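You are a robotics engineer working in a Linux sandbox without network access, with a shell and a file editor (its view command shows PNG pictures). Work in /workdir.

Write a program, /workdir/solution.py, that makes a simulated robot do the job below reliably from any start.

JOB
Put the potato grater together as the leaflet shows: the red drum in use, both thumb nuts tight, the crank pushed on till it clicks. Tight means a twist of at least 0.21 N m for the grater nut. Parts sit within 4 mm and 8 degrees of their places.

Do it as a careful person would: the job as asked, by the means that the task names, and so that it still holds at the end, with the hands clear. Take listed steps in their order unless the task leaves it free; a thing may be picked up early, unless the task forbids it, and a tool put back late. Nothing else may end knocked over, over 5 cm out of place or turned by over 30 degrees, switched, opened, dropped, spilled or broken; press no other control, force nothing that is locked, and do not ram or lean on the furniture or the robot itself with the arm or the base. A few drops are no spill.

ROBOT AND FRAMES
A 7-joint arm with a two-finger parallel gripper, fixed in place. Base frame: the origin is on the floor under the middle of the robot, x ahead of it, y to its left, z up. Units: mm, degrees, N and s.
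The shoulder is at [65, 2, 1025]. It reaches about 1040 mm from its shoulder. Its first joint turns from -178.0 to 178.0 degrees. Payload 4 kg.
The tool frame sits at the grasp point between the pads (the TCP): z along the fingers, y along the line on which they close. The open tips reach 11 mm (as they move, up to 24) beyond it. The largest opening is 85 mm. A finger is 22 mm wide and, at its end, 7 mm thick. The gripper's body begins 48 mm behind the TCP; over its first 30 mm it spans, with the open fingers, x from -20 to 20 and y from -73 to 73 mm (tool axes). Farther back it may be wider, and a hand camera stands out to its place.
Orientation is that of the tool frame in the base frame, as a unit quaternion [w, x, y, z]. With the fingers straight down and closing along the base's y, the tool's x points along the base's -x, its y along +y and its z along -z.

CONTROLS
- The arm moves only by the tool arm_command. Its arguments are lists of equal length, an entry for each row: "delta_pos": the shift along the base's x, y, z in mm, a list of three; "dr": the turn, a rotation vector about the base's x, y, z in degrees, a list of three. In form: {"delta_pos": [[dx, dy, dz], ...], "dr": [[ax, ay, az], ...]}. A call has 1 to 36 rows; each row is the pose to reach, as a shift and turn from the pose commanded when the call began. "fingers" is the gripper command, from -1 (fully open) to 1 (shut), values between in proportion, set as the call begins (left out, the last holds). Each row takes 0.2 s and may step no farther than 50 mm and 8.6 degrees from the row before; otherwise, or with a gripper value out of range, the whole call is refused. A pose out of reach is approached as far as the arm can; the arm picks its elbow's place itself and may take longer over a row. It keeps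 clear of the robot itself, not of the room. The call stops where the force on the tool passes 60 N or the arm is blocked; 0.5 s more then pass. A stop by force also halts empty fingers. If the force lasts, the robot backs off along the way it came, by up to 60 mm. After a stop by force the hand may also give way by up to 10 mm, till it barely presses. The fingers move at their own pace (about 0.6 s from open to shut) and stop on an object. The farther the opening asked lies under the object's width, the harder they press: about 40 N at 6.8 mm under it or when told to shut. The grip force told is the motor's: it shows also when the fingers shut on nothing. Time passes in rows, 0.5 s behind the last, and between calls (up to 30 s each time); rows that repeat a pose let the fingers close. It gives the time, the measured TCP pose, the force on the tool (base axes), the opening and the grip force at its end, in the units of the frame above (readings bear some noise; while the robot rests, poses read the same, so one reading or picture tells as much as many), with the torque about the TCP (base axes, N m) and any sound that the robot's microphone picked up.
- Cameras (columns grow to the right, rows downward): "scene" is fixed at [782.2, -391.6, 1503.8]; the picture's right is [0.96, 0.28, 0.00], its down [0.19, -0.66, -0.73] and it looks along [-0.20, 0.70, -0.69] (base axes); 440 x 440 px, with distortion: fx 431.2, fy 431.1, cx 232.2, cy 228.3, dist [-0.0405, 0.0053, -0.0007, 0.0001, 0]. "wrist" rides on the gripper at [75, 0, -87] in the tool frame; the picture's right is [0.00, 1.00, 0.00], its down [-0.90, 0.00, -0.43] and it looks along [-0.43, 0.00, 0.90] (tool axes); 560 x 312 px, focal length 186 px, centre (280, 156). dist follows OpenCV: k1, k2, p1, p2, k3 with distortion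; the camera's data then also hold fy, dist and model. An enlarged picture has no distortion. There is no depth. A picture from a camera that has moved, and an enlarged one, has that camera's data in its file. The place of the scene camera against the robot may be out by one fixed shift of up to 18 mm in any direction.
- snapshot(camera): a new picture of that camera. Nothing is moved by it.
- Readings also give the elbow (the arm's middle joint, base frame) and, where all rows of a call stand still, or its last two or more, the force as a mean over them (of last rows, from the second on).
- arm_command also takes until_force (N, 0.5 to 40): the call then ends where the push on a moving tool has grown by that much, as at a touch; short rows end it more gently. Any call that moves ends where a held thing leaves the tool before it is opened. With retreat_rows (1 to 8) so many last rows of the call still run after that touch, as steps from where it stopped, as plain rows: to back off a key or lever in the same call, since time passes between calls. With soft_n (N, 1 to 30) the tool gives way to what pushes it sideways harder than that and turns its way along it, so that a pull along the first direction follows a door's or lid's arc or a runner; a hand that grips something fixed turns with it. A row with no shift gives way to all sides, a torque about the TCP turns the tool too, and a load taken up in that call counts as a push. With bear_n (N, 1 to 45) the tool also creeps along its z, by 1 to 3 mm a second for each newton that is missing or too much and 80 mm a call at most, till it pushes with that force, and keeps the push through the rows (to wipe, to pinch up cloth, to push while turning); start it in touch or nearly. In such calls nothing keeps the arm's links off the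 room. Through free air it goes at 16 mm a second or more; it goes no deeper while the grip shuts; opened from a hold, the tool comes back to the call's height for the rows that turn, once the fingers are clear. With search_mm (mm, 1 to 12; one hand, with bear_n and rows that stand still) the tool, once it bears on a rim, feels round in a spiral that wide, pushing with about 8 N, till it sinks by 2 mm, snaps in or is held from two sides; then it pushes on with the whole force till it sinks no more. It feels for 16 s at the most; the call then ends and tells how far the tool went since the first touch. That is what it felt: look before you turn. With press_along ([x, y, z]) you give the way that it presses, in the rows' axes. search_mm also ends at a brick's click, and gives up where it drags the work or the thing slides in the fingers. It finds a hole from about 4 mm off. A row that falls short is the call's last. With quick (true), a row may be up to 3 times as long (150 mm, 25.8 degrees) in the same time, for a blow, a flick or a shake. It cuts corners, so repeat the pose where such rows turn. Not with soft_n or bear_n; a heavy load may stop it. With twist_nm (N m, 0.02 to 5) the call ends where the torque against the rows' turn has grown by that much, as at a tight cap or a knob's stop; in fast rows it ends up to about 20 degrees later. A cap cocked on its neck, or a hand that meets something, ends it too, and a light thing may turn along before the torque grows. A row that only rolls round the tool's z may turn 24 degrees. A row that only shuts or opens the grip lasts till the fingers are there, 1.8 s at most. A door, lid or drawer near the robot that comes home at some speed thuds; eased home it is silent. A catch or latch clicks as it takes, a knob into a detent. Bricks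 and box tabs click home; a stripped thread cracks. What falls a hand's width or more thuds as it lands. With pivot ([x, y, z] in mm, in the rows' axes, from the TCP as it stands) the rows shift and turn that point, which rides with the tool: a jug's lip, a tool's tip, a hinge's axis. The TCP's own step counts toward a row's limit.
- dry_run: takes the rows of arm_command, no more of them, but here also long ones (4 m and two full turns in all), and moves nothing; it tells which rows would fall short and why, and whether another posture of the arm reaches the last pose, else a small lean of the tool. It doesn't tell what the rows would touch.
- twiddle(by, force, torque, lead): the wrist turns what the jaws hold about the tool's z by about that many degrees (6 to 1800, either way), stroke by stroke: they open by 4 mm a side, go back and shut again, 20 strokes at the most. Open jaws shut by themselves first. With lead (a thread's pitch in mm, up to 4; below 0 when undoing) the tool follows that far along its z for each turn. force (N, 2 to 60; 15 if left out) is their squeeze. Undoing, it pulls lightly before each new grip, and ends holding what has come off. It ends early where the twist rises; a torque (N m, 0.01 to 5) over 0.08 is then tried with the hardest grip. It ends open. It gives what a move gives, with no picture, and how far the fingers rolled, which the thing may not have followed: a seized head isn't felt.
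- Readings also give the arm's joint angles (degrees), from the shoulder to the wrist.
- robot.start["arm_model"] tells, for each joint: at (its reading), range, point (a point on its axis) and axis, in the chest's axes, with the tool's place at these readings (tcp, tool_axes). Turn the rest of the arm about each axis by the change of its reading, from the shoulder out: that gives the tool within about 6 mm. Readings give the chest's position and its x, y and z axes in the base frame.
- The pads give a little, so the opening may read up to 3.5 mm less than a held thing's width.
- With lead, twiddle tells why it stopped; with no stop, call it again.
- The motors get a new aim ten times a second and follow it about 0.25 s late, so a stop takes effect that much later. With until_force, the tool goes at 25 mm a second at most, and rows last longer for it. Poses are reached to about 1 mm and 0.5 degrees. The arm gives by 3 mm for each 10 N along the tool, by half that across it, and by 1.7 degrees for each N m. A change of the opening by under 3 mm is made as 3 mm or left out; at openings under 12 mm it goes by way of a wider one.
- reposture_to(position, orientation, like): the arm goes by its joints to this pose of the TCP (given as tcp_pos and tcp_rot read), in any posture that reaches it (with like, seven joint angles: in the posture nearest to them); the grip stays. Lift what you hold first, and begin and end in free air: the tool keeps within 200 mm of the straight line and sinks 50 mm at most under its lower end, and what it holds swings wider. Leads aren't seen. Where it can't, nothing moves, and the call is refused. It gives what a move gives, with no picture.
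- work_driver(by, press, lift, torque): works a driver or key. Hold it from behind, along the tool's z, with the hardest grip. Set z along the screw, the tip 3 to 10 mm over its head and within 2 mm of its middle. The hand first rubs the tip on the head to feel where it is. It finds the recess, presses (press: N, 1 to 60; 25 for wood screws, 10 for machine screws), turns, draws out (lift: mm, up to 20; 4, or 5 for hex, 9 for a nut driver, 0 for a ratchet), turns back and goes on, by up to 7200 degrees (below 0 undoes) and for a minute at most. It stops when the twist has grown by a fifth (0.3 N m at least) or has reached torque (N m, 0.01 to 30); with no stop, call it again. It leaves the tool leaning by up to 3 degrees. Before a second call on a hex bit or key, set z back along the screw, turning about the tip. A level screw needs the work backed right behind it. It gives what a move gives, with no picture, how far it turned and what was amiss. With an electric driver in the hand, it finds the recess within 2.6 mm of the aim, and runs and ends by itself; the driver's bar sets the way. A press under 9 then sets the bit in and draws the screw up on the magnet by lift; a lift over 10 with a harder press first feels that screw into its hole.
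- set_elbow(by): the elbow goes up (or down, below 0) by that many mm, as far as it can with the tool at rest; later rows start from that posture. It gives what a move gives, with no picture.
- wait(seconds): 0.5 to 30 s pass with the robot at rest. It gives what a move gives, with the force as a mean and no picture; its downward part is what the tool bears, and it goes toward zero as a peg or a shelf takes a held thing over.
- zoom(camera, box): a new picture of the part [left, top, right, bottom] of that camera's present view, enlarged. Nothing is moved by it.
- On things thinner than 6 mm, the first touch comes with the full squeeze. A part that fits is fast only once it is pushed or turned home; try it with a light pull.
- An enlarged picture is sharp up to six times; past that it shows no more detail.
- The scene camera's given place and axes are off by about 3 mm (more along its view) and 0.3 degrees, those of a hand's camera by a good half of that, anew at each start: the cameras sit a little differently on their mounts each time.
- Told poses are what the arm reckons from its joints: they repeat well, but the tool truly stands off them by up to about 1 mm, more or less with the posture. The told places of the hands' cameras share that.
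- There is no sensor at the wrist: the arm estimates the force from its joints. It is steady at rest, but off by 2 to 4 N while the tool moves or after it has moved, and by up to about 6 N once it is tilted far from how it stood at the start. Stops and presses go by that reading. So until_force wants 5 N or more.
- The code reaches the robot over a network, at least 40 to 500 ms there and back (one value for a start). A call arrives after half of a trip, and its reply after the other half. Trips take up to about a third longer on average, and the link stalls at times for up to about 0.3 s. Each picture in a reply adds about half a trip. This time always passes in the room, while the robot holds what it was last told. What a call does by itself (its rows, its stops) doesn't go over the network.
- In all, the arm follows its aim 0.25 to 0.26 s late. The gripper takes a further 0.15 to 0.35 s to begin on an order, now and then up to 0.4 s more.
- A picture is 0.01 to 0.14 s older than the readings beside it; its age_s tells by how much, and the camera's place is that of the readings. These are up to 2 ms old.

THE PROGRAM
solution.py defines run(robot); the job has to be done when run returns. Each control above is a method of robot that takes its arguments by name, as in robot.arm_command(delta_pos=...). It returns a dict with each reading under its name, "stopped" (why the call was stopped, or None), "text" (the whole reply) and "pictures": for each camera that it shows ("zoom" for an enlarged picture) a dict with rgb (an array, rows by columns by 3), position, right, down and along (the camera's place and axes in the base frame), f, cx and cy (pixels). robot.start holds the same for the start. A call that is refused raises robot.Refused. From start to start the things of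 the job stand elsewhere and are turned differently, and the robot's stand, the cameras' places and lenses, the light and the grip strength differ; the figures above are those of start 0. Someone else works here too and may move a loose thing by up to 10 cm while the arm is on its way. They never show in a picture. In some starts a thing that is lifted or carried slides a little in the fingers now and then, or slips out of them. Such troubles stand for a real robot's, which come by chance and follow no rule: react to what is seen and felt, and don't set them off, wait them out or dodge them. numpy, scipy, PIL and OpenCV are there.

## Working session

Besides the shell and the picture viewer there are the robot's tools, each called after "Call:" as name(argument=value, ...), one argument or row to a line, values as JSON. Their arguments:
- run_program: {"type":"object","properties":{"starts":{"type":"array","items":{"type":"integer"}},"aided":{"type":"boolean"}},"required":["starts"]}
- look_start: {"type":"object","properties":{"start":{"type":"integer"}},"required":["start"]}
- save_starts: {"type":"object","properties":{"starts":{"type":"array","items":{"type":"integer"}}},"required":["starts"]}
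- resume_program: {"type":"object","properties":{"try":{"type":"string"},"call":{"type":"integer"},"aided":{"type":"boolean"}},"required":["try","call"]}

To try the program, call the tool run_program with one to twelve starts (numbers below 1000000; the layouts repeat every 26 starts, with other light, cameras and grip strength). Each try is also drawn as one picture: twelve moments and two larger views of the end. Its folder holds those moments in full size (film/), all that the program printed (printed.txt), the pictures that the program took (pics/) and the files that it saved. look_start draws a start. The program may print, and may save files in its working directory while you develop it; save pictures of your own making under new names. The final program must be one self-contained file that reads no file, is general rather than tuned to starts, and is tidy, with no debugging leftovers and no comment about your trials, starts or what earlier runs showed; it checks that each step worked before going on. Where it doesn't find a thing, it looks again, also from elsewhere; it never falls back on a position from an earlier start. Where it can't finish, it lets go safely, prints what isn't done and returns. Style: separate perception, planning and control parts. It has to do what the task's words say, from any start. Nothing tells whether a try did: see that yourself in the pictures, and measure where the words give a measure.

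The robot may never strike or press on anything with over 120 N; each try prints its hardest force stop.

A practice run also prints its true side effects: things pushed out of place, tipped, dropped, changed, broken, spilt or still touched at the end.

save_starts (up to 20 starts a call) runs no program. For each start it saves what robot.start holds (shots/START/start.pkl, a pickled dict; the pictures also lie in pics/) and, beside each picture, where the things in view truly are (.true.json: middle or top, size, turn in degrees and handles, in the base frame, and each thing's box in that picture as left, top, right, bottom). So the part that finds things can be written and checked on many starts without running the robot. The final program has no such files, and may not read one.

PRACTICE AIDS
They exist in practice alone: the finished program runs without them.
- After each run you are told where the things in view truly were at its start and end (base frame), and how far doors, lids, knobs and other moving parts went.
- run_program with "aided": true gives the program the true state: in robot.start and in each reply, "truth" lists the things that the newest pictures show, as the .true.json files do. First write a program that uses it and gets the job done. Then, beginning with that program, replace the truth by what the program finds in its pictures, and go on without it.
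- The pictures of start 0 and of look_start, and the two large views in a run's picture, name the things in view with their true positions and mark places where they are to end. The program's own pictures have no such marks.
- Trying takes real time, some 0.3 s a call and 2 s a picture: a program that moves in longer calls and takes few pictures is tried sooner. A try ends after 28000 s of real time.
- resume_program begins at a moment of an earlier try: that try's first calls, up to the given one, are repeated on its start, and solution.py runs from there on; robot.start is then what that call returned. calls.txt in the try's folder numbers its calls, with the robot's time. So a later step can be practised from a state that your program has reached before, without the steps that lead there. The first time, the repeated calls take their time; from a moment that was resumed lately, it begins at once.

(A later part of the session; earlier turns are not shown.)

View /workdir/tmp/m.png

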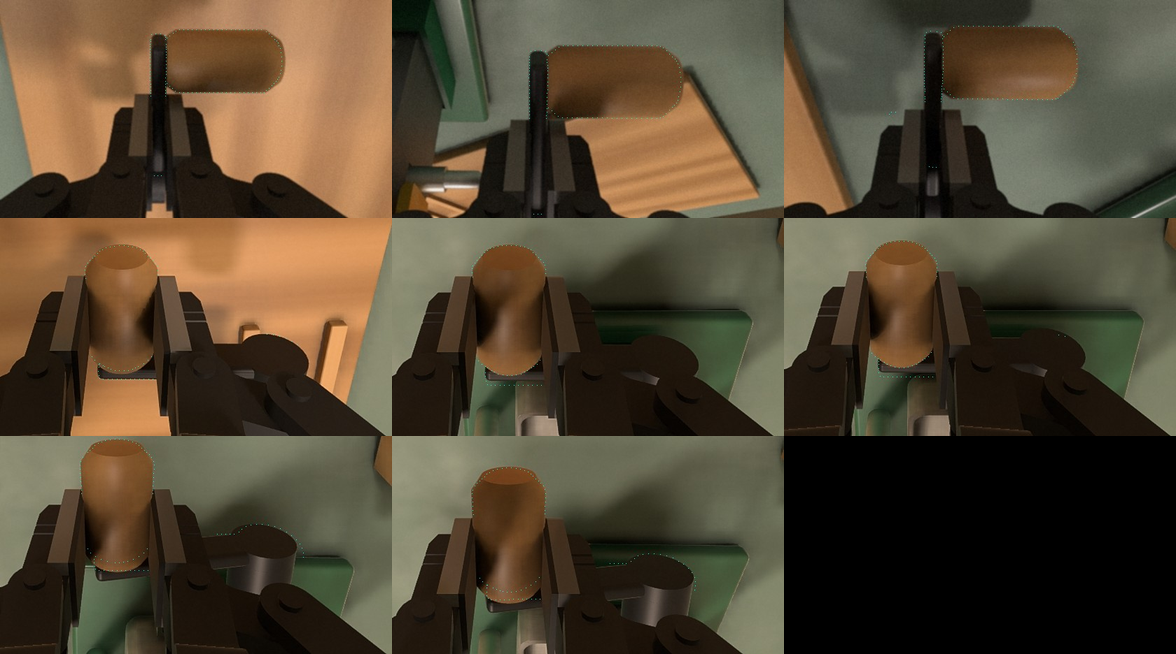

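```bash
cd /workdir && wc -l src/*.py dev/*.py && ls runs | tail -20
```

```text
   294 src/a_geometry.py
   186 src/b_models.py
   182 src/c_kinds.py
   499 src/d_vision.py
   181 src/e_scene.py
   439 src/f_plan.py
    83 src/g_arm.py
   504 src/h_job.py
   144 dev/hooks.py
     4 dev/x1.py
    21 dev/x2.py
    27 dev/x3.py
    24 dev/x4.py
  2588 total
015_start1
015_start3
016_start0
016_start11
016_start12
016_start2
016_start4
016_start5
016_start6
016_start7
016_start8
016_start9
017_start9
018_start0
018_start10
018_start11
018_start12
018_start6
018_start7
018_start8
```

```bash
cd /workdir && cat src/a_geometry.py src/b_models.py src/c_kinds.py
```

```text
"""Puts the potato grater together as its leaflet shows.

The file has five sections: geometry, models of the parts, perception, planning and control.
Lengths are in mm, angles in degrees unless named otherwise; a pose is a 4 x 4 matrix.
"""
import contextlib
import functools
import itertools
from dataclasses import dataclass, field, replace

import cv2
import numpy as np
from scipy import ndimage
from scipy.spatial import ConvexHull, cKDTree
from scipy.spatial.transform import Rotation

# ======================================================================================
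# Geometry
# ======================================================================================

X, Y, Z = np.eye(3)


def unit(v):
    v = np.asarray(v, float)
    return v / np.maximum(np.linalg.norm(v, axis=-1, keepdims=True), 1e-12)


def turn(axis, degrees):
    """The rotation matrix for a turn about an axis."""
    x, y, z = unit(axis)
    cross = np.array([[0, -z, y], [z, 0, -x], [-y, x, 0]])
    a = np.radians(degrees)
    return np.eye(3) + np.sin(a) * cross + (1 - np.cos(a)) * cross @ cross


def rotvec(rot):
    return Rotation.from_matrix(rot).as_rotvec(degrees=True)


def from_rotvec(v):
    size = np.linalg.norm(v)
    return turn(v, size) if size > 1e-9 else np.eye(3)


def angle_between(a, b):
    return float(np.degrees(np.arccos(np.clip(unit(a) @ unit(b), -1, 1))))


def turn_between(a, b):
    """The shortest rotation that takes direction a to direction b."""
    axis = np.cross(a, b)
    if np.linalg.norm(axis) < 1e-9:
        axis = np.cross(a, X if abs(unit(a)[0]) < 0.9 else Y)
    return turn(axis, angle_between(a, b))


def turn_size(a, b):
    """The angle between the orientations of two poses."""
    return float(np.degrees(np.arccos(np.clip((np.sum(a[:3, :3] * b[:3, :3]) - 1) / 2, -1, 1))))


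def pose(at=(0, 0, 0), rot=None):
    m = np.eye(4)
    m[:3, 3] = at
    if rot is not None:
        m[:3, :3] = rot
    return m


def inverse(m):
    return pose(-m[:3, :3].T @ m[:3, 3], m[:3, :3].T)


def apply(m, points):
    return np.asarray(points, float) @ m[:3, :3].T + m[:3, 3]


def shifted(m, by):
    return pose(m[:3, 3] + by, m[:3, :3])


def turned(m, rot, about):
    return pose(about + rot @ (m[:3, 3] - about), rot @ m[:3, :3])


def heading(v):
    return float(np.degrees(np.arctan2(v[1], v[0])))


def spread_directions(count):
    """Directions spread evenly over the sphere."""
    k = np.arange(count) + 0.5
    height, around = 1 - 2 * k / count, np.pi * (3 - np.sqrt(5)) * k
    return np.c_[np.sqrt(1 - height ** 2)[:, None] * np.c_[np.cos(around), np.sin(around)], height]


def circle(radius, z, at=(0, 0), sides=32):
    a = np.linspace(0, 2 * np.pi, sides, endpoint=False)
    r = radius * (1 + 3.3 / sides ** 2)
    return np.c_[at[0] + r * np.cos(a), at[1] + r * np.sin(a), np.full(sides, float(z))]


def oblong(half_x, half_y, z, at=(0, 0), corner=0.0):
    points = []
    for k, (sx, sy) in enumerate(((1, 1), (-1, 1), (-1, -1), (1, -1))):
        for a in np.radians(90 * k + (np.linspace(0, 90, 5) if corner else np.zeros(1))):
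            points.append((at[0] + sx * (half_x - corner) + corner * np.cos(a),
                           at[1] + sy * (half_y - corner) + corner * np.sin(a), z))
    return np.array(points)


class Solids:
    """A rigid body made of convex solids."""

    def __init__(self):
        self.hulls, self.colours, self.edged = [], [], []

    def solid(self, corners, colour=0, edges=True):
        self.hulls.append(ConvexHull(np.asarray(corners, float)))
        self.colours.append(colour)
        self.edged.append(edges)

    def box(self, x, y, z, colour=0, bevel=0.0, edges=True):
        corners = np.array(list(itertools.product(x, y, z)), float)
        if bevel:
            inward = np.sign(corners.mean(0) - corners) * bevel
            corners = np.vstack([corners + inward * (1 - axis) for axis in (X, Y, Z)])
        self.solid(corners, colour, edges)

    def lathe(self, profile, colour=0, at=(0, 0), sides=32, edges=True):
        """A convex solid of revolution about z; profile lists (radius, z)."""
        self.solid(np.vstack([circle(r, z, at, sides) for r, z in profile]), colour, edges)

    def rod(self, radius, z, colour=0, at=(0, 0), sides=32, edges=True):
        self.lathe([(radius, z[0]), (radius, z[1])], colour, at, sides, edges)

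    def finish(self):
        planes = [np.unique(hull.equations.round(6) + 0.0, axis=0) for hull in self.hulls]
        self.planes = np.vstack(planes)
        self.firsts = np.cumsum([0] + [len(p) for p in planes[:-1]])
        self.vertices = np.vstack([hull.points[hull.vertices] for hull in self.hulls])
        self.corners = self.vertices[ConvexHull(self.vertices).vertices]
        self.low, self.high = self.corners.min(0), self.corners.max(0)
        self.middle = (self.low + self.high) / 2
        self.radius = np.linalg.norm(self.corners - self.middle, axis=1).max()
        return self

    def gaps(self, points):
        """How far each point lies outside each solid (below 0: inside)."""
        return np.maximum.reduceat(points @ self.planes[:, :3].T + self.planes[:, 3], self.firsts, axis=1)

    def gap(self, points):
        return self.gaps(points).min(1)

    def hides(self, points, eye, slack=0.0):
        """Which of the points this body hides from the eye, all in the body's frame."""
        near = points @ self.planes[:, :3].T + self.planes[:, 3] - slack
        far = self.planes[:, :3] @ eye + self.planes[:, 3] - slack
        fall = near - far
        fall[np.abs(fall) < 1e-9] = 1e-9
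        crossing = near / fall
        enter = np.maximum.reduceat(np.where(fall > 0, crossing, 0), self.firsts, axis=1)
        leave = np.minimum.reduceat(np.where(fall < 0, crossing, 1), self.firsts, axis=1)
        return (np.maximum(enter, 0) < np.minimum(leave, 1)).any(1)


class Shape(Solids):
    """A body with samples of its edges and of its skin."""

    SHARP = np.cos(np.radians(50))
    SIDES = spread_directions(200)
    SKETCH_EDGES, SKETCH_SKIN = 64, 32

    def __init__(self, spacing=2.0):
        super().__init__()
        self.spacing = spacing
        self.marks, self.shells, self.holes = [], [], []

    def mark(self, outline, normal=Z):
        """A closed line on a face: the rim of a hole or a change of colour."""
        self.marks.append((np.asarray(outline, float), np.asarray(normal, float)))

    def hole(self, outline):
        """A slot or socket that goes down from a top face."""
        self.mark(outline)
        self.holes.append(ConvexHull(outline[:, :2]).equations)

    def fills(self, points, depth):
        """Which points lie deeper than so much in the body, and not in one of its holes."""
        inside = self.gap(points) < -depth
        for hole in self.holes:
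            inside &= (points[:, :2] @ hole[:, :2].T + hole[:, 2]).max(1) > 3
        return inside

    def shell(self, corners):
        """The outside of a hollow thing: it has edges but fills no room."""
        self.shells.append(ConvexHull(corners))

    def finish(self):
        super().finish()
        self._sample_edges()
        self._sample_skin()
        wire = np.vstack([self.vertices, self.edge_at])
        self.wire = wire[np.unique(np.round(wire / (1.3 * self.spacing)), axis=0, return_index=True)[1]]
        return self

    def _sample_edges(self):
        rows = []

        def add(a, b, left, right, sharp, owner):
            length = np.linalg.norm(b - a)
            count = max(1, round(length / self.spacing))
            rest = np.r_[unit(b - a), left, right, sharp, length / count, owner]
            rows.append(np.c_[a + np.outer((np.arange(count) + 0.5) / count, b - a), np.tile(rest, (count, 1))])

        edged = [(hull, index) for index, hull in enumerate(self.hulls) if self.edged[index]]
        for hull, index in edged + [(hull, -1) for hull in self.shells]:
            for face, others in enumerate(hull.neighbors):
                for k, other in enumerate(others):
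                    left, right = hull.equations[face, :3], hull.equations[other, :3]
                    if other > face and left @ right < 0.9999:
                        a, b = hull.points[np.delete(hull.simplices[face], k)]
                        add(a, b, left, right, left @ right < self.SHARP, index)
        for outline, normal in self.marks:
            for a, b in zip(outline, np.roll(outline, 1, axis=0)):
                add(a, b, normal, normal, True, -1)
        rows = np.vstack(rows)
        points, left, right, owner = rows[:, :3], rows[:, 6:9], rows[:, 9:12], rows[:, 14].astype(int)
        colours = np.array(self.colours)
        keep = self.gap(points) > -0.05
        for face, beyond in ((left, right), (right, left)):
            onward = unit(beyond - face * np.sum(face * beyond, axis=1, keepdims=True))
            under = self.gaps(points + 0.3 * onward - 0.2 * face) < 0
            under[np.arange(len(points)), owner] = False
            open_above = self.gap(points + 0.3 * onward + 0.2 * face) > 0
            seam = (under & (colours[None] == colours[owner][:, None])).any(1) & open_above
            keep &= ~seam | (owner < 0)
        rows = rows[keep]
        self.edge_at, self.edge_along = rows[:, :3], rows[:, 3:6]
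        self.edge_left, self.edge_right = rows[:, 6:9], rows[:, 9:12]
        self.edge_sharp, self.edge_length = rows[:, 12] > 0, rows[:, 13]

    def _sample_skin(self):
        random = np.random.default_rng(0)
        points, normals, colours = [], [], []
        for hull, colour in zip(self.hulls, self.colours):
            a, b, c = hull.points[hull.simplices].transpose(1, 0, 2)
            area = np.cumsum(np.linalg.norm(np.cross(b - a, c - a), axis=1) / 2)
            count = max(2, int(area[-1] / (1.5 * self.spacing) ** 2))
            face = np.searchsorted(area, (np.arange(count) + 0.5) / count * area[-1])
            mix = random.dirichlet((1, 1, 1), count)
            points.append(mix[:, :1] * a[face] + mix[:, 1:2] * b[face] + mix[:, 2:] * c[face])
            normals.append(hull.equations[face, :3])
            colours.append(np.full(count, colour))
        points, normals, colours = np.vstack(points), np.vstack(normals), np.concatenate(colours)
        keep = random.permutation(np.flatnonzero(self.gap(points + 0.1 * normals) > 0))
        self.skin_at, self.skin_normal, self.skin_colour = points[keep], normals[keep], colours[keep]

    def seen_edges(self, eye, most):
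        """Up to `most` points, with directions, of the edges that show from the eye, and the length each stands for."""
        ray = unit(eye - self.edge_at)
        left, right = np.sum(ray * self.edge_left, axis=1), np.sum(ray * self.edge_right, axis=1)
        outline = left * right < 0
        index = np.flatnonzero(outline | (self.edge_sharp & (np.minimum(left, right) > 0.1)))
        if not len(index):
            return np.zeros((0, 3)), np.zeros((0, 3)), np.zeros(0)
        slant = np.sqrt(1.001 - np.sum(ray[index] * self.edge_along[index], axis=1) ** 2)
        length = np.cumsum(self.edge_length[index] * slant)
        index, shares = np.unique(index[np.searchsorted(length, (np.arange(most) + 0.5) / most * length[-1])], return_counts=True)
        free = ~self.hides(self.edge_at[index] + 0.7 * ray[index], eye, slack=-0.03)
        return self.edge_at[index[free]], self.edge_along[index[free]], shares[free] * length[-1] / most

    def seen_skin(self, eye, most):
        """Points of the skin, with their colours, spread evenly over what shows from the eye."""
        at, normal = self.skin_at[:5 * most], self.skin_normal[:5 * most]
        facing = np.sum(unit(eye - at) * normal, axis=1)
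        index = np.flatnonzero(facing > (np.arange(len(at)) * 0.618) % 1)
        index = index[~self.hides(at[index] + 0.3 * normal[index], eye)]
        return at[index], self.skin_colour[index]

    def sketches(self):
        """For each of SIDES a fixed number of seen edge points, their directions, skin points and colours."""
        rows = []
        for side in self.SIDES:
            eye = self.middle + 450 * side
            at, along, _ = self.seen_edges(eye, 2 * self.SKETCH_EDGES)
            skin, colour = self.seen_skin(eye, 2 * self.SKETCH_SKIN)
            edges = np.linspace(0, len(at) - 1, self.SKETCH_EDGES).round().astype(int)
            spots = np.arange(self.SKETCH_SKIN) % len(skin)
            rows.append((at[edges].T, along[edges].T, skin[spots].T, colour[spots]))
        at, along, skin, colour = map(np.array, zip(*rows))
        return np.concatenate([at, skin], axis=2).astype(np.float32), along.astype(np.float32), colour


# ======================================================================================
# Models of the parts and of the hand
# ======================================================================================

TABLE, WOOD, GREEN, BLACK, WHITE, RED, BLUE, YELLOW, BRASS, BROWN, STEEL = range(11)

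# The grater base: origin under its middle, x towards the crank.
DECK, SLOT_TOP, SOCKET_TOP, POST_TOP, STUD_TOP, AXLE = 14.0, 34.0, 37.0, 117.0, 135.0, 85.5
MID, SLOTS, POSTS = 40.5, (-6.5, 87.5), (-66.0, 66.0)
BRUSH_SOCKET, BLUE_SOCKET, YELLOW_SOCKET = (-91.5, 0.0), (-67.5, 50.0), (-67.5, -50.0)
BOARD_TOP = 10.0
SPARE_SLOTS, SPARE_SOCKETS, SPARE_BRUSH_SOCKET = (30.0, 90.0), ((-40.0, 120.0), (69.5, 120.0)), (40.0, 20.0)
CRADLE = (-40.0, -130.0, 38.0)


def base_shape():
    s = Shape(3.0)
    s.box((-109.2, 109.2), (-81.6, 81.6), (0, DECK), GREEN, bevel=1.8)
    for x in SLOTS:
        s.box((x - 8.45, x + 8.45), (-32.45, 32.45), (DECK, SLOT_TOP), GREEN)
        s.hole(oblong(5.7, 29.8, SLOT_TOP, (x, 0)))
    for y in POSTS:
        s.rod(7, (DECK, POST_TOP), STEEL, (MID, y), sides=20)
        s.lathe([(3, POST_TOP), (3, STUD_TOP - 1), (2.1, STUD_TOP)], STEEL, (MID, y), sides=12)
    for at, outer, inner in ((BRUSH_SOCKET, 12, 6.4), (BLUE_SOCKET, 11, 5.3), (YELLOW_SOCKET, 11, 5.3)):
        s.rod(outer, (DECK, SOCKET_TOP), GREEN, at, sides=24)
        s.hole(circle(inner, SOCKET_TOP, at, sides=16))
    return s.finish()


def socket_board_shape():
    s = Shape(3.5)
    s.box((-120, 120), (-165, 165), (0, BOARD_TOP), WOOD, bevel=0.8)
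    for x in SPARE_SLOTS:
        s.box((x - 9.7, x + 9.7), (-144, -76), (BOARD_TOP, 24), WOOD)
        s.hole(oblong(6.2, 30.4, 24, (x, -110)))
    for at, outer, inner in ((SPARE_BRUSH_SOCKET, 12.3, 8.2), (SPARE_SOCKETS[0], 11.2, 5.6), (SPARE_SOCKETS[1], 11.2, 5.6)):
        s.rod(outer, (BOARD_TOP, 34), WOOD, at, sides=20)
        s.hole(circle(inner, 34, at, sides=16))
    return s.finish()


def parts_board_shape():
    s = Shape(3.5)
    s.box((-120, 120), (-165, 165), (0, BOARD_TOP), WOOD, bevel=0.8)
    for y in (-150.5, -109.5):
        s.box((-74, -6), (y - 3, y + 3), (BOARD_TOP, 15), WOOD)
    return s.finish()


def leaflet_shape():
    s = Shape(9.0)
    sheet = pose((0, -95, 0), turn(X, 60))
    s.solid(apply(sheet, list(itertools.product((-210, 210), (5, 308), (-3, 0)))), WHITE)
    s.solid(apply(sheet, list(itertools.product((63, 155), (18, 84), (0, 0.5)))), GREEN)
    for top in (101, 277):
        s.mark(apply(sheet, [(-201, top, 0), (201, top, 0), (201, top - 88, 0), (-201, top - 88, 0)]), sheet[:3, 2])
    s.box((-205, 205), (-90, 96), (0, 2), WHITE, edges=False)
    return s.finish()


def plate_shape():
    s = Shape()
    s.box((-4, 4), (-28, 28), (0, 66.3), BLACK)
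    for side in (-1, 1):
        prong = ((28, 66.3), (22, 89), (8, 89), (5.5, 85.5), (5.5, 66.3))
        s.solid([(x, side * y, z) for x in (-4, 4) for y, z in prong], BLACK)
    return s.finish()


def dish_shape():
    s = Shape()
    rings = [oblong(35 - inset, 50 - inset, z, corner=7.2 - inset)
             for inset, z in ((0, 29.7), (2.6, 29.7), (1, 0), (3.6, 0))]
    for k in range(len(rings[0])):
        s.solid([ring[j] for ring in rings for j in (k - 1, k)], WHITE, edges=False)
    s.solid(np.vstack([rings[2], rings[2] + 2.5 * Z]), WHITE, edges=False)
    s.shell(np.vstack([rings[0], rings[2]]))
    s.mark(rings[1])
    return s.finish()


def drum_shape(colour):
    s = Shape()
    s.lathe([(4, 0), (5, 1), (5, 22)], STEEL, sides=16)
    s.rod(27.2, (22, 29.5), colour, sides=40)
    s.rod(26.8, (29.5, 86.5), STEEL, sides=20, edges=False)
    s.rod(27.2, (86.5, 94), colour, sides=40)
    s.rod(5, (94, 122), STEEL, sides=16)
    s.lathe([(3.5, 122), (3.5, 135), (2.7, 136)], STEEL, sides=16)
    return s.finish()


def block_shape():
    s = Shape(1.0)
    s.box((-9, 9), (-12, 12), (12, 25), BRASS, bevel=0.4)
    s.box((-4.75, 4.75), (-4.75, 4.75), (0.1, 12), BRASS)
    for side in (-1, 1):
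        cheek = ((9, 0), (9, 12), (4.75, 12), (4.75, 1.9), (6.2, 0))
        s.solid([(side * x, y, z) for y in (-12, 12) for x, z in cheek], BRASS)
    s.mark([(-9, 12, 12), (-9, -12, 12)], -X)
    s.mark([(9, 12, 12), (9, -12, 12)], X)
    return s.finish()


def chute_shape():
    s = Shape()
    for side in (-1, 1):
        s.box((side * 28.2, side * 30), (-24, 24), (0, 48), WHITE)
        s.box((-28.2, 28.2), (side * 22.2, side * 24), (0, 48), WHITE)
        s.box((side * 30, side * 56), (-12, 12), (0, 4.2), WHITE)
        s.box((-14, 14), (side * 24, side * 80), (0, 4.2), WHITE)
        s.mark(circle(3.95, 4.2, (0, side * 66), sides=16))
    return s.finish()


def nut_shape():
    s = Shape(1.0)
    s.rod(7.9, (0, 5.2), BRASS, sides=20)
    s.lathe([(13.85, 5.2), (13.85, 17.2), (13.1, 18)], BLACK)
    s.mark(circle(3.3, 18, sides=16))
    s.mark(circle(6.3, 18, sides=20))
    s.mark(circle(3.3, 0, sides=16), -Z)
    return s.finish()


def crank_shape():
    s = Shape(1.5)
    s.rod(11, (0, 20), BLACK)
    s.mark(circle(3.75, 0, sides=16), -Z)
    s.box((0, 59.6), (-6.5, 6.5), (14.7, 20), BLACK, bevel=0.8)
    s.lathe([(7.5, 20), (11, 24), (11, 54), (7.5, 58)], WOOD, (52, 0))
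    return s.finish()


def pusher_shape():
    s = Shape()
    s.box((-26.1, 26.1), (-20, 20), (0, 46), WOOD)
    s.box((-29.8, 29.8), (-24, 24), (46, 51.5), WOOD, bevel=0.8)
    s.rod(10.9, (51.5, 62.6), WOOD)
    s.lathe([(12.9, 62.6), (14.3, 63.2), (14.85, 64.5), (14.85, 73), (14.2, 74.4), (12.5, 75.3)], WOOD)
    return s.finish()


def brush_shape():
    s = Shape(1.5)
    s.lathe([(5, 0), (5.95, 1), (5.95, 90.5)], BROWN, sides=16)
    s.lathe([(11, 90.5), (11, 118.5), (8.8, 120.5)], WHITE, sides=24)
    return s.finish()


def tip_reach(opening):
    """How far the finger tips stand beyond the TCP."""
    return float(np.sqrt(57.5 ** 2 - (opening / 2 - 5.7) ** 2) - 33)


@functools.lru_cache(maxsize=None)
def hand_solids(opening, whole=True):
    """The gripper in the tool frame, pads first; whole adds the camera and the wrist."""
    s = Solids()
    half, tip = opening / 2, tip_reach(opening)
    swing = 0.8 * (1 - opening / 85) - 0.13
    knuckle = np.array([30.6 + 31.8 * np.cos(swing), -83.5 + 31.8 * np.sin(swing)])
    root, pivot = np.array([13.2, -77.5]), np.array([half + 7.5, tip - 44.5])
    ring = circle(6.5, 0, sides=8)[:, :2]

    def slabs(half_x, outline):
        for side in (-1, 1):
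            s.solid([(x, side * y, z) for x in (-half_x, half_x) for y, z in outline])

    slabs(11, list(itertools.product((half, half + 7.3), (tip - 37.5, tip))))
    slabs(7.5, list(itertools.product((half + 7, half + 14.5), (tip - 40, tip - 5))))
    follower = np.array([(1, -45), (7.5, -37), (15, -36), (30, -45), (32.5, -51)]) + (half, tip)
    slabs(15, np.vstack([follower, knuckle + ring, root + ring, [(30.6, -90)]]))
    slabs(19.5, np.vstack([root + ring, root + 0.7 * (pivot - root) + ring]))
    slabs(19.5, [(0, -48), (17, -48), (27, -58), (43, -83), (38, -101), (0, -101)])
    if whole:
        s.rod(39, (-260, -99), sides=12)
        s.rod(55, (-360, -260), sides=12)
        s.box((-54, -30), (-18, 18), (-120, -82))
        camera = ((66, -91), (87, -81), (99, -104), (77, -114), (37, -125), (37, -112))
        s.solid([(x, y, z) for y in (-24, 24) for x, z in camera])
        s.box((35, 80), (-46, 46), (-165, -134))
    return s.finish()
@dataclass
class Grip:
    """A way to pinch a part, in its own frame. The fingers point toward, or swing by up to so many degrees
    about the line across which they close; their tips go past the point by one of the depths, the first best.
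    The point may lie up to aside mm off the middle of the pads."""
    at: tuple
    across: np.ndarray
    width: float
    toward: np.ndarray
    swing: float
    depths: tuple
    cost: float = 0.0
    aside: float = 8.0


@dataclass(eq=False)
class Hold:
    """The tool's pose in a part's frame, and the part's width between the pads."""
    tool: np.ndarray
    width: float
    cost: float

    def outline(self):
        """A fixed number of the hand's outermost points."""
        return apply(self.tool, np.resize(hand_solids(round(self.width)).corners, (48, 3)))


@dataclass
class Kind:
    """spin: so many turns about z leave it the same (0: round). rests: its axes that may point up.
    topples: whether it falls over when stood on a level top with its z upright."""
    shape: Shape
    colour: int
    spin: int
    rests: tuple
    grips: tuple = ()
    topples: bool = False

    def twins(self):
        """The turns that leave it the same, a round thing's in steps."""
        return np.array([pose(rot=turn(Z, a)) for a in np.arange(0, 360, 360 / (self.spin or 24))])

    def holds(self):
        """All ways to hold it in which only the pads touch it."""
        holds = []
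        for grip in self.grips:
            swings = [swing for swing in range(-165, 181, 15) if abs(swing) <= grip.swing]
            asides = [aside for aside in (0, -4, 4, -8, 8) if abs(aside) <= grip.aside]
            for swing, side, aside, (rank, depth) in itertools.product(swings, (1, -1), asides, enumerate(grip.depths)):
                z, y = turn(grip.across, swing) @ grip.toward, side * unit(grip.across)
                tool = pose(grip.at, np.c_[np.cross(y, z), y, z]) @ pose((aside, 0, depth - tip_reach(grip.width)))
                gaps = hand_solids(round(grip.width)).gaps(apply(inverse(tool), self.shape.wire))
                if gaps[:, 2:].min() > 2 and gaps[:, :2].min() > -1.5:
                    holds.append(Hold(tool, grip.width, grip.cost + rank + aside ** 2 / 16))
        return holds

    def apart(self, a, b):
        """How far two of its poses lie apart, in mm and degrees."""
        degrees = min(turn_size(a @ twin, b) for twin in self.twins) if self.spin else angle_between(a[:3, 2], b[:3, 2])
        return float(np.linalg.norm(apply(a, self.shape.middle) - apply(b, self.shape.middle))), degrees


@dataclass(eq=False)
class Thing:
    name: str
    kind: Kind
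    pose: np.ndarray = None

    @property
    def shape(self):
        return self.kind.shape

    @property
    def middle(self):
        return apply(self.pose, self.shape.middle)

    @property
    def rest(self):
        """The direction, in its own frame, that would point up if it stood or lay square."""
        up = self.pose[2, :3]
        sides = [X, Y] if self.kind.spin else [unit(up * (1, 1, 0))]
        return max((sign * way for way in (*sides, Z) for sign in (1, -1)), key=lambda way: way @ up)

    @property
    def tilt(self):
        return angle_between(self.rest, self.pose[2, :3])


def make_kinds():
    drum = (Grip((0, 0, 58), Y, 54, X, 75, (10,), 0, 0), Grip((0, 0, 40), Y, 54, X, 75, (10,), 0.5, 0),
            Grip((0, 0, 76), Y, 54, X, 75, (10,), 0.5, 0), Grip((0, 0, 86), Y, 54.4, -Z, 30, (11,), 0, 0),
            Grip((0, 0, 30), Y, 54.4, Z, 30, (11,), 1, 0), Grip((0, 0, 110), Y, 10, -Z, 30, (10,), 3, 0))
    chute = (Grip((0, 0, 36), X, 60, -Z, 90, (9, -6), 0, 0), Grip((0, 0, 36), Y, 48, -Z, 90, (9, -6), 0, 0),
             Grip((0, 18, 24), X, 60, Z, 180, (0,), 4, 0), Grip((22, 0, 24), Y, 48, Z, 180, (0,), 4, 0),
             Grip((0, 60, 2), X, 28, -Y, 180, (8, 2), 5, 0))
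    dish = (Grip((29.8, 44.8, 22), X + Y, 14.7, -Z, 15, (9,), 0, 0), Grip((29.8, -44.8, 22), X - Y, 14.7, -Z, 15, (9,), 0, 0),
            Grip((0, 30, 17), X, 69, -Z, 180, (4,), 2, 4), Grip((0, 0, 17), X, 69, -Z, 180, (6, -4), 1, 4),
            Grip((33.4, 25, 22), X, 2.6, -Z, 60, (8,), 4, 0), Grip((33.4, -25, 22), X, 2.6, -Z, 60, (8,), 4, 0),
            Grip((0, 48.4, 22), Y, 2.6, -Z, 45, (8,), 4, 0), Grip((28, 0, 14.85), Z, 29.7, -X, 60, (5,), 4, 0))
    plate = (Grip((0, 0, 54), Y, 56, -Z, 60, (18, 8), 0, 0), Grip((0, 0, 45), Y, 56, -Z, 180, (2, -2, -6), 3),
             Grip((0, 0, 60), X, 8, -Z, 45, (22, 10), 2, 0), Grip((0, 0, 50), X, 8, -Z, 180, (4, -3, -10), 3, 4))
    brush = (Grip((0, 0, 105), Y, 22, -Z, 90, (9, 3, 0)), Grip((0, 0, 70), Y, 12, X, 75, (4, 1), 2))
    crank = (Grip((26, 0, 17.35), Z, 5.3, Y, 180, (7, 2), 0, 4), Grip((52, 0, 39), X, 22, Y, 180, (7, 2), 4, 4),
             Grip((52, 0, 39), Y, 22, X, 180, (7, 2), 4, 4), Grip((26, 0, 17.35), Y, 13, -Z, 180, (4, 0), 4, 4),
             Grip((0, 0, 10), Y, 22, -Z, 180, (6, 2), 5, 4))
    pusher = tuple(Grip((0, 0, 69), turn(Z, a) @ X, 29.7, -Z, 90, (9, 2), 0, 0) for a in range(0, 180, 30)) + (
        Grip((0, 0, 25), X, 52.2, Z, 180, (8, -2), 2, 0), Grip((0, 0, 25), Y, 40, Z, 180, (8, -2), 2, 0))
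    nut = (Grip((0, 0, 11.5), Y, 27.7, X, 90, (6, 3, 0)),)
    block = (Grip((0, 0, 16), Y, 24, -Z, 180, (6, 2, -1)), Grip((0, 0, 16), X, 18, -Z, 180, (6, 2, -1)),
             Grip((0, 0, 12.5), Z, 25, X, 180, (5, 1), 0.5))
    return {
        "base": Kind(base_shape(), GREEN, 1, (Z,)),
        "socket board": Kind(socket_board_shape(), WOOD, 1, (Z,)),
        "parts board": Kind(parts_board_shape(), WOOD, 1, (Z,)),
        "leaflet": Kind(leaflet_shape(), WHITE, 1, (Z,)),
        "red drum": Kind(drum_shape(RED), RED, 0, (X, Z, -Z), drum, True),
        "blue drum": Kind(drum_shape(BLUE), BLUE, 0, (Z, X, -Z), drum, True),
        "yellow drum": Kind(drum_shape(YELLOW), YELLOW, 0, (Z, X, -Z), drum, True),
        "chute": Kind(chute_shape(), WHITE, 2, (Z, -Z, -unit((43.8, 0, 26))), chute),
        "dish": Kind(dish_shape(), WHITE, 2, (Z, -Z, Y, X), dish),
        "plate": Kind(plate_shape(), BLACK, 2, (Z, X, Y), plate, True),
        "brush": Kind(brush_shape(), WHITE, 0, (Z, X), brush, True),
        "crank": Kind(crank_shape(), BLACK, 1, (Y, -Y, Z, -Z), crank, True),
        "pusher": Kind(pusher_shape(), WOOD, 2, (Z, X, Y, -Z), pusher),
        "nut": Kind(nut_shape(), BLACK, 0, (Z, -Z, X), nut),
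        "block": Kind(block_shape(), BRASS, 2, (Z, X, Y, -Z), block),
    }


@dataclass(eq=False)
class Seat:
    """A place for a part: its pose, the way in which it goes in, and how far before the end it may first touch."""
    name: str
    pose: np.ndarray
    engage: float = 0.0
    way: np.ndarray = field(default_factory=lambda: -Z)
    cost: float = 0.0
    carrier: Thing = None
    pattern: "Seat" = None

    def on(self, carrier):
        """This seat, given in the frame of a base or board, where that stands now."""
        return Seat(self.name, carrier.pose @ self.pose, self.engage, carrier.pose[:3, :3] @ self.way, self.cost, carrier, self)

    def misfit(self, thing):
        """How far a thing is from sitting here: mm short along the way in, mm aside, and degrees."""
        goal = self.pose
        if self.name == "crank":
            goal = goal @ pose(rot=turn(Z, heading(goal[:3, :3].T @ thing.pose[:3, 0])))
        off = apply(goal, thing.shape.middle) - thing.middle
        short = float(off @ self.way)
        return short, float(np.linalg.norm(off - short * self.way)), thing.kind.apart(thing.pose, goal)[1]


LYING = np.c_[-Z, Y, X]

# Where parts can be put by, in the frames of the boards.
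STANDS = (
    *(("socket board", "plate", Seat("slot", pose((x, -110, BOARD_TOP + 1)), 14)) for x in SPARE_SLOTS),
    *(("socket board", "drum", Seat("socket", pose((*at, 12)), 22)) for at in SPARE_SOCKETS),
    ("socket board", "brush", Seat("socket", pose((*SPARE_BRUSH_SOCKET, BOARD_TOP + 1)), 24)),
    *(("parts board", "drum", Seat("cradle", pose(CRADLE, turn(Z, yaw) @ LYING) @ pose(-58 * Z))) for yaw in (0, 180)),
)

# The leaflet's steps, in the frame of the base.
SEATS = (
    *(Seat("plate", pose((x, 0, DECK)), 20) for x in SLOTS),
    Seat("dish", pose((MID, 0, DECK)), 20),
    Seat("red drum", pose((MID - 58, 0, AXLE), LYING), 22),
    *(Seat("block", pose((x, 0, 91)), 12) for x in SLOTS),
    Seat("chute", pose((MID, 0, POST_TOP)), 18),
    *(Seat("nut", pose((MID, y, POST_TOP + 4.2)), 14) for y in POSTS),
    Seat("crank", pose((MID + 64, 0, AXLE), LYING), 14, -X),
    Seat("pusher", pose((MID, 0, POST_TOP + 2)), 46),
    Seat("brush", pose((*BRUSH_SOCKET, DECK)), 23),
    Seat("blue drum", pose((*BLUE_SOCKET, SOCKET_TOP - 22)), 22),
    Seat("yellow drum", pose((*YELLOW_SOCKET, SOCKET_TOP - 22)), 22),
)
LOOSE_SEATS = SEATS[-4:]
```

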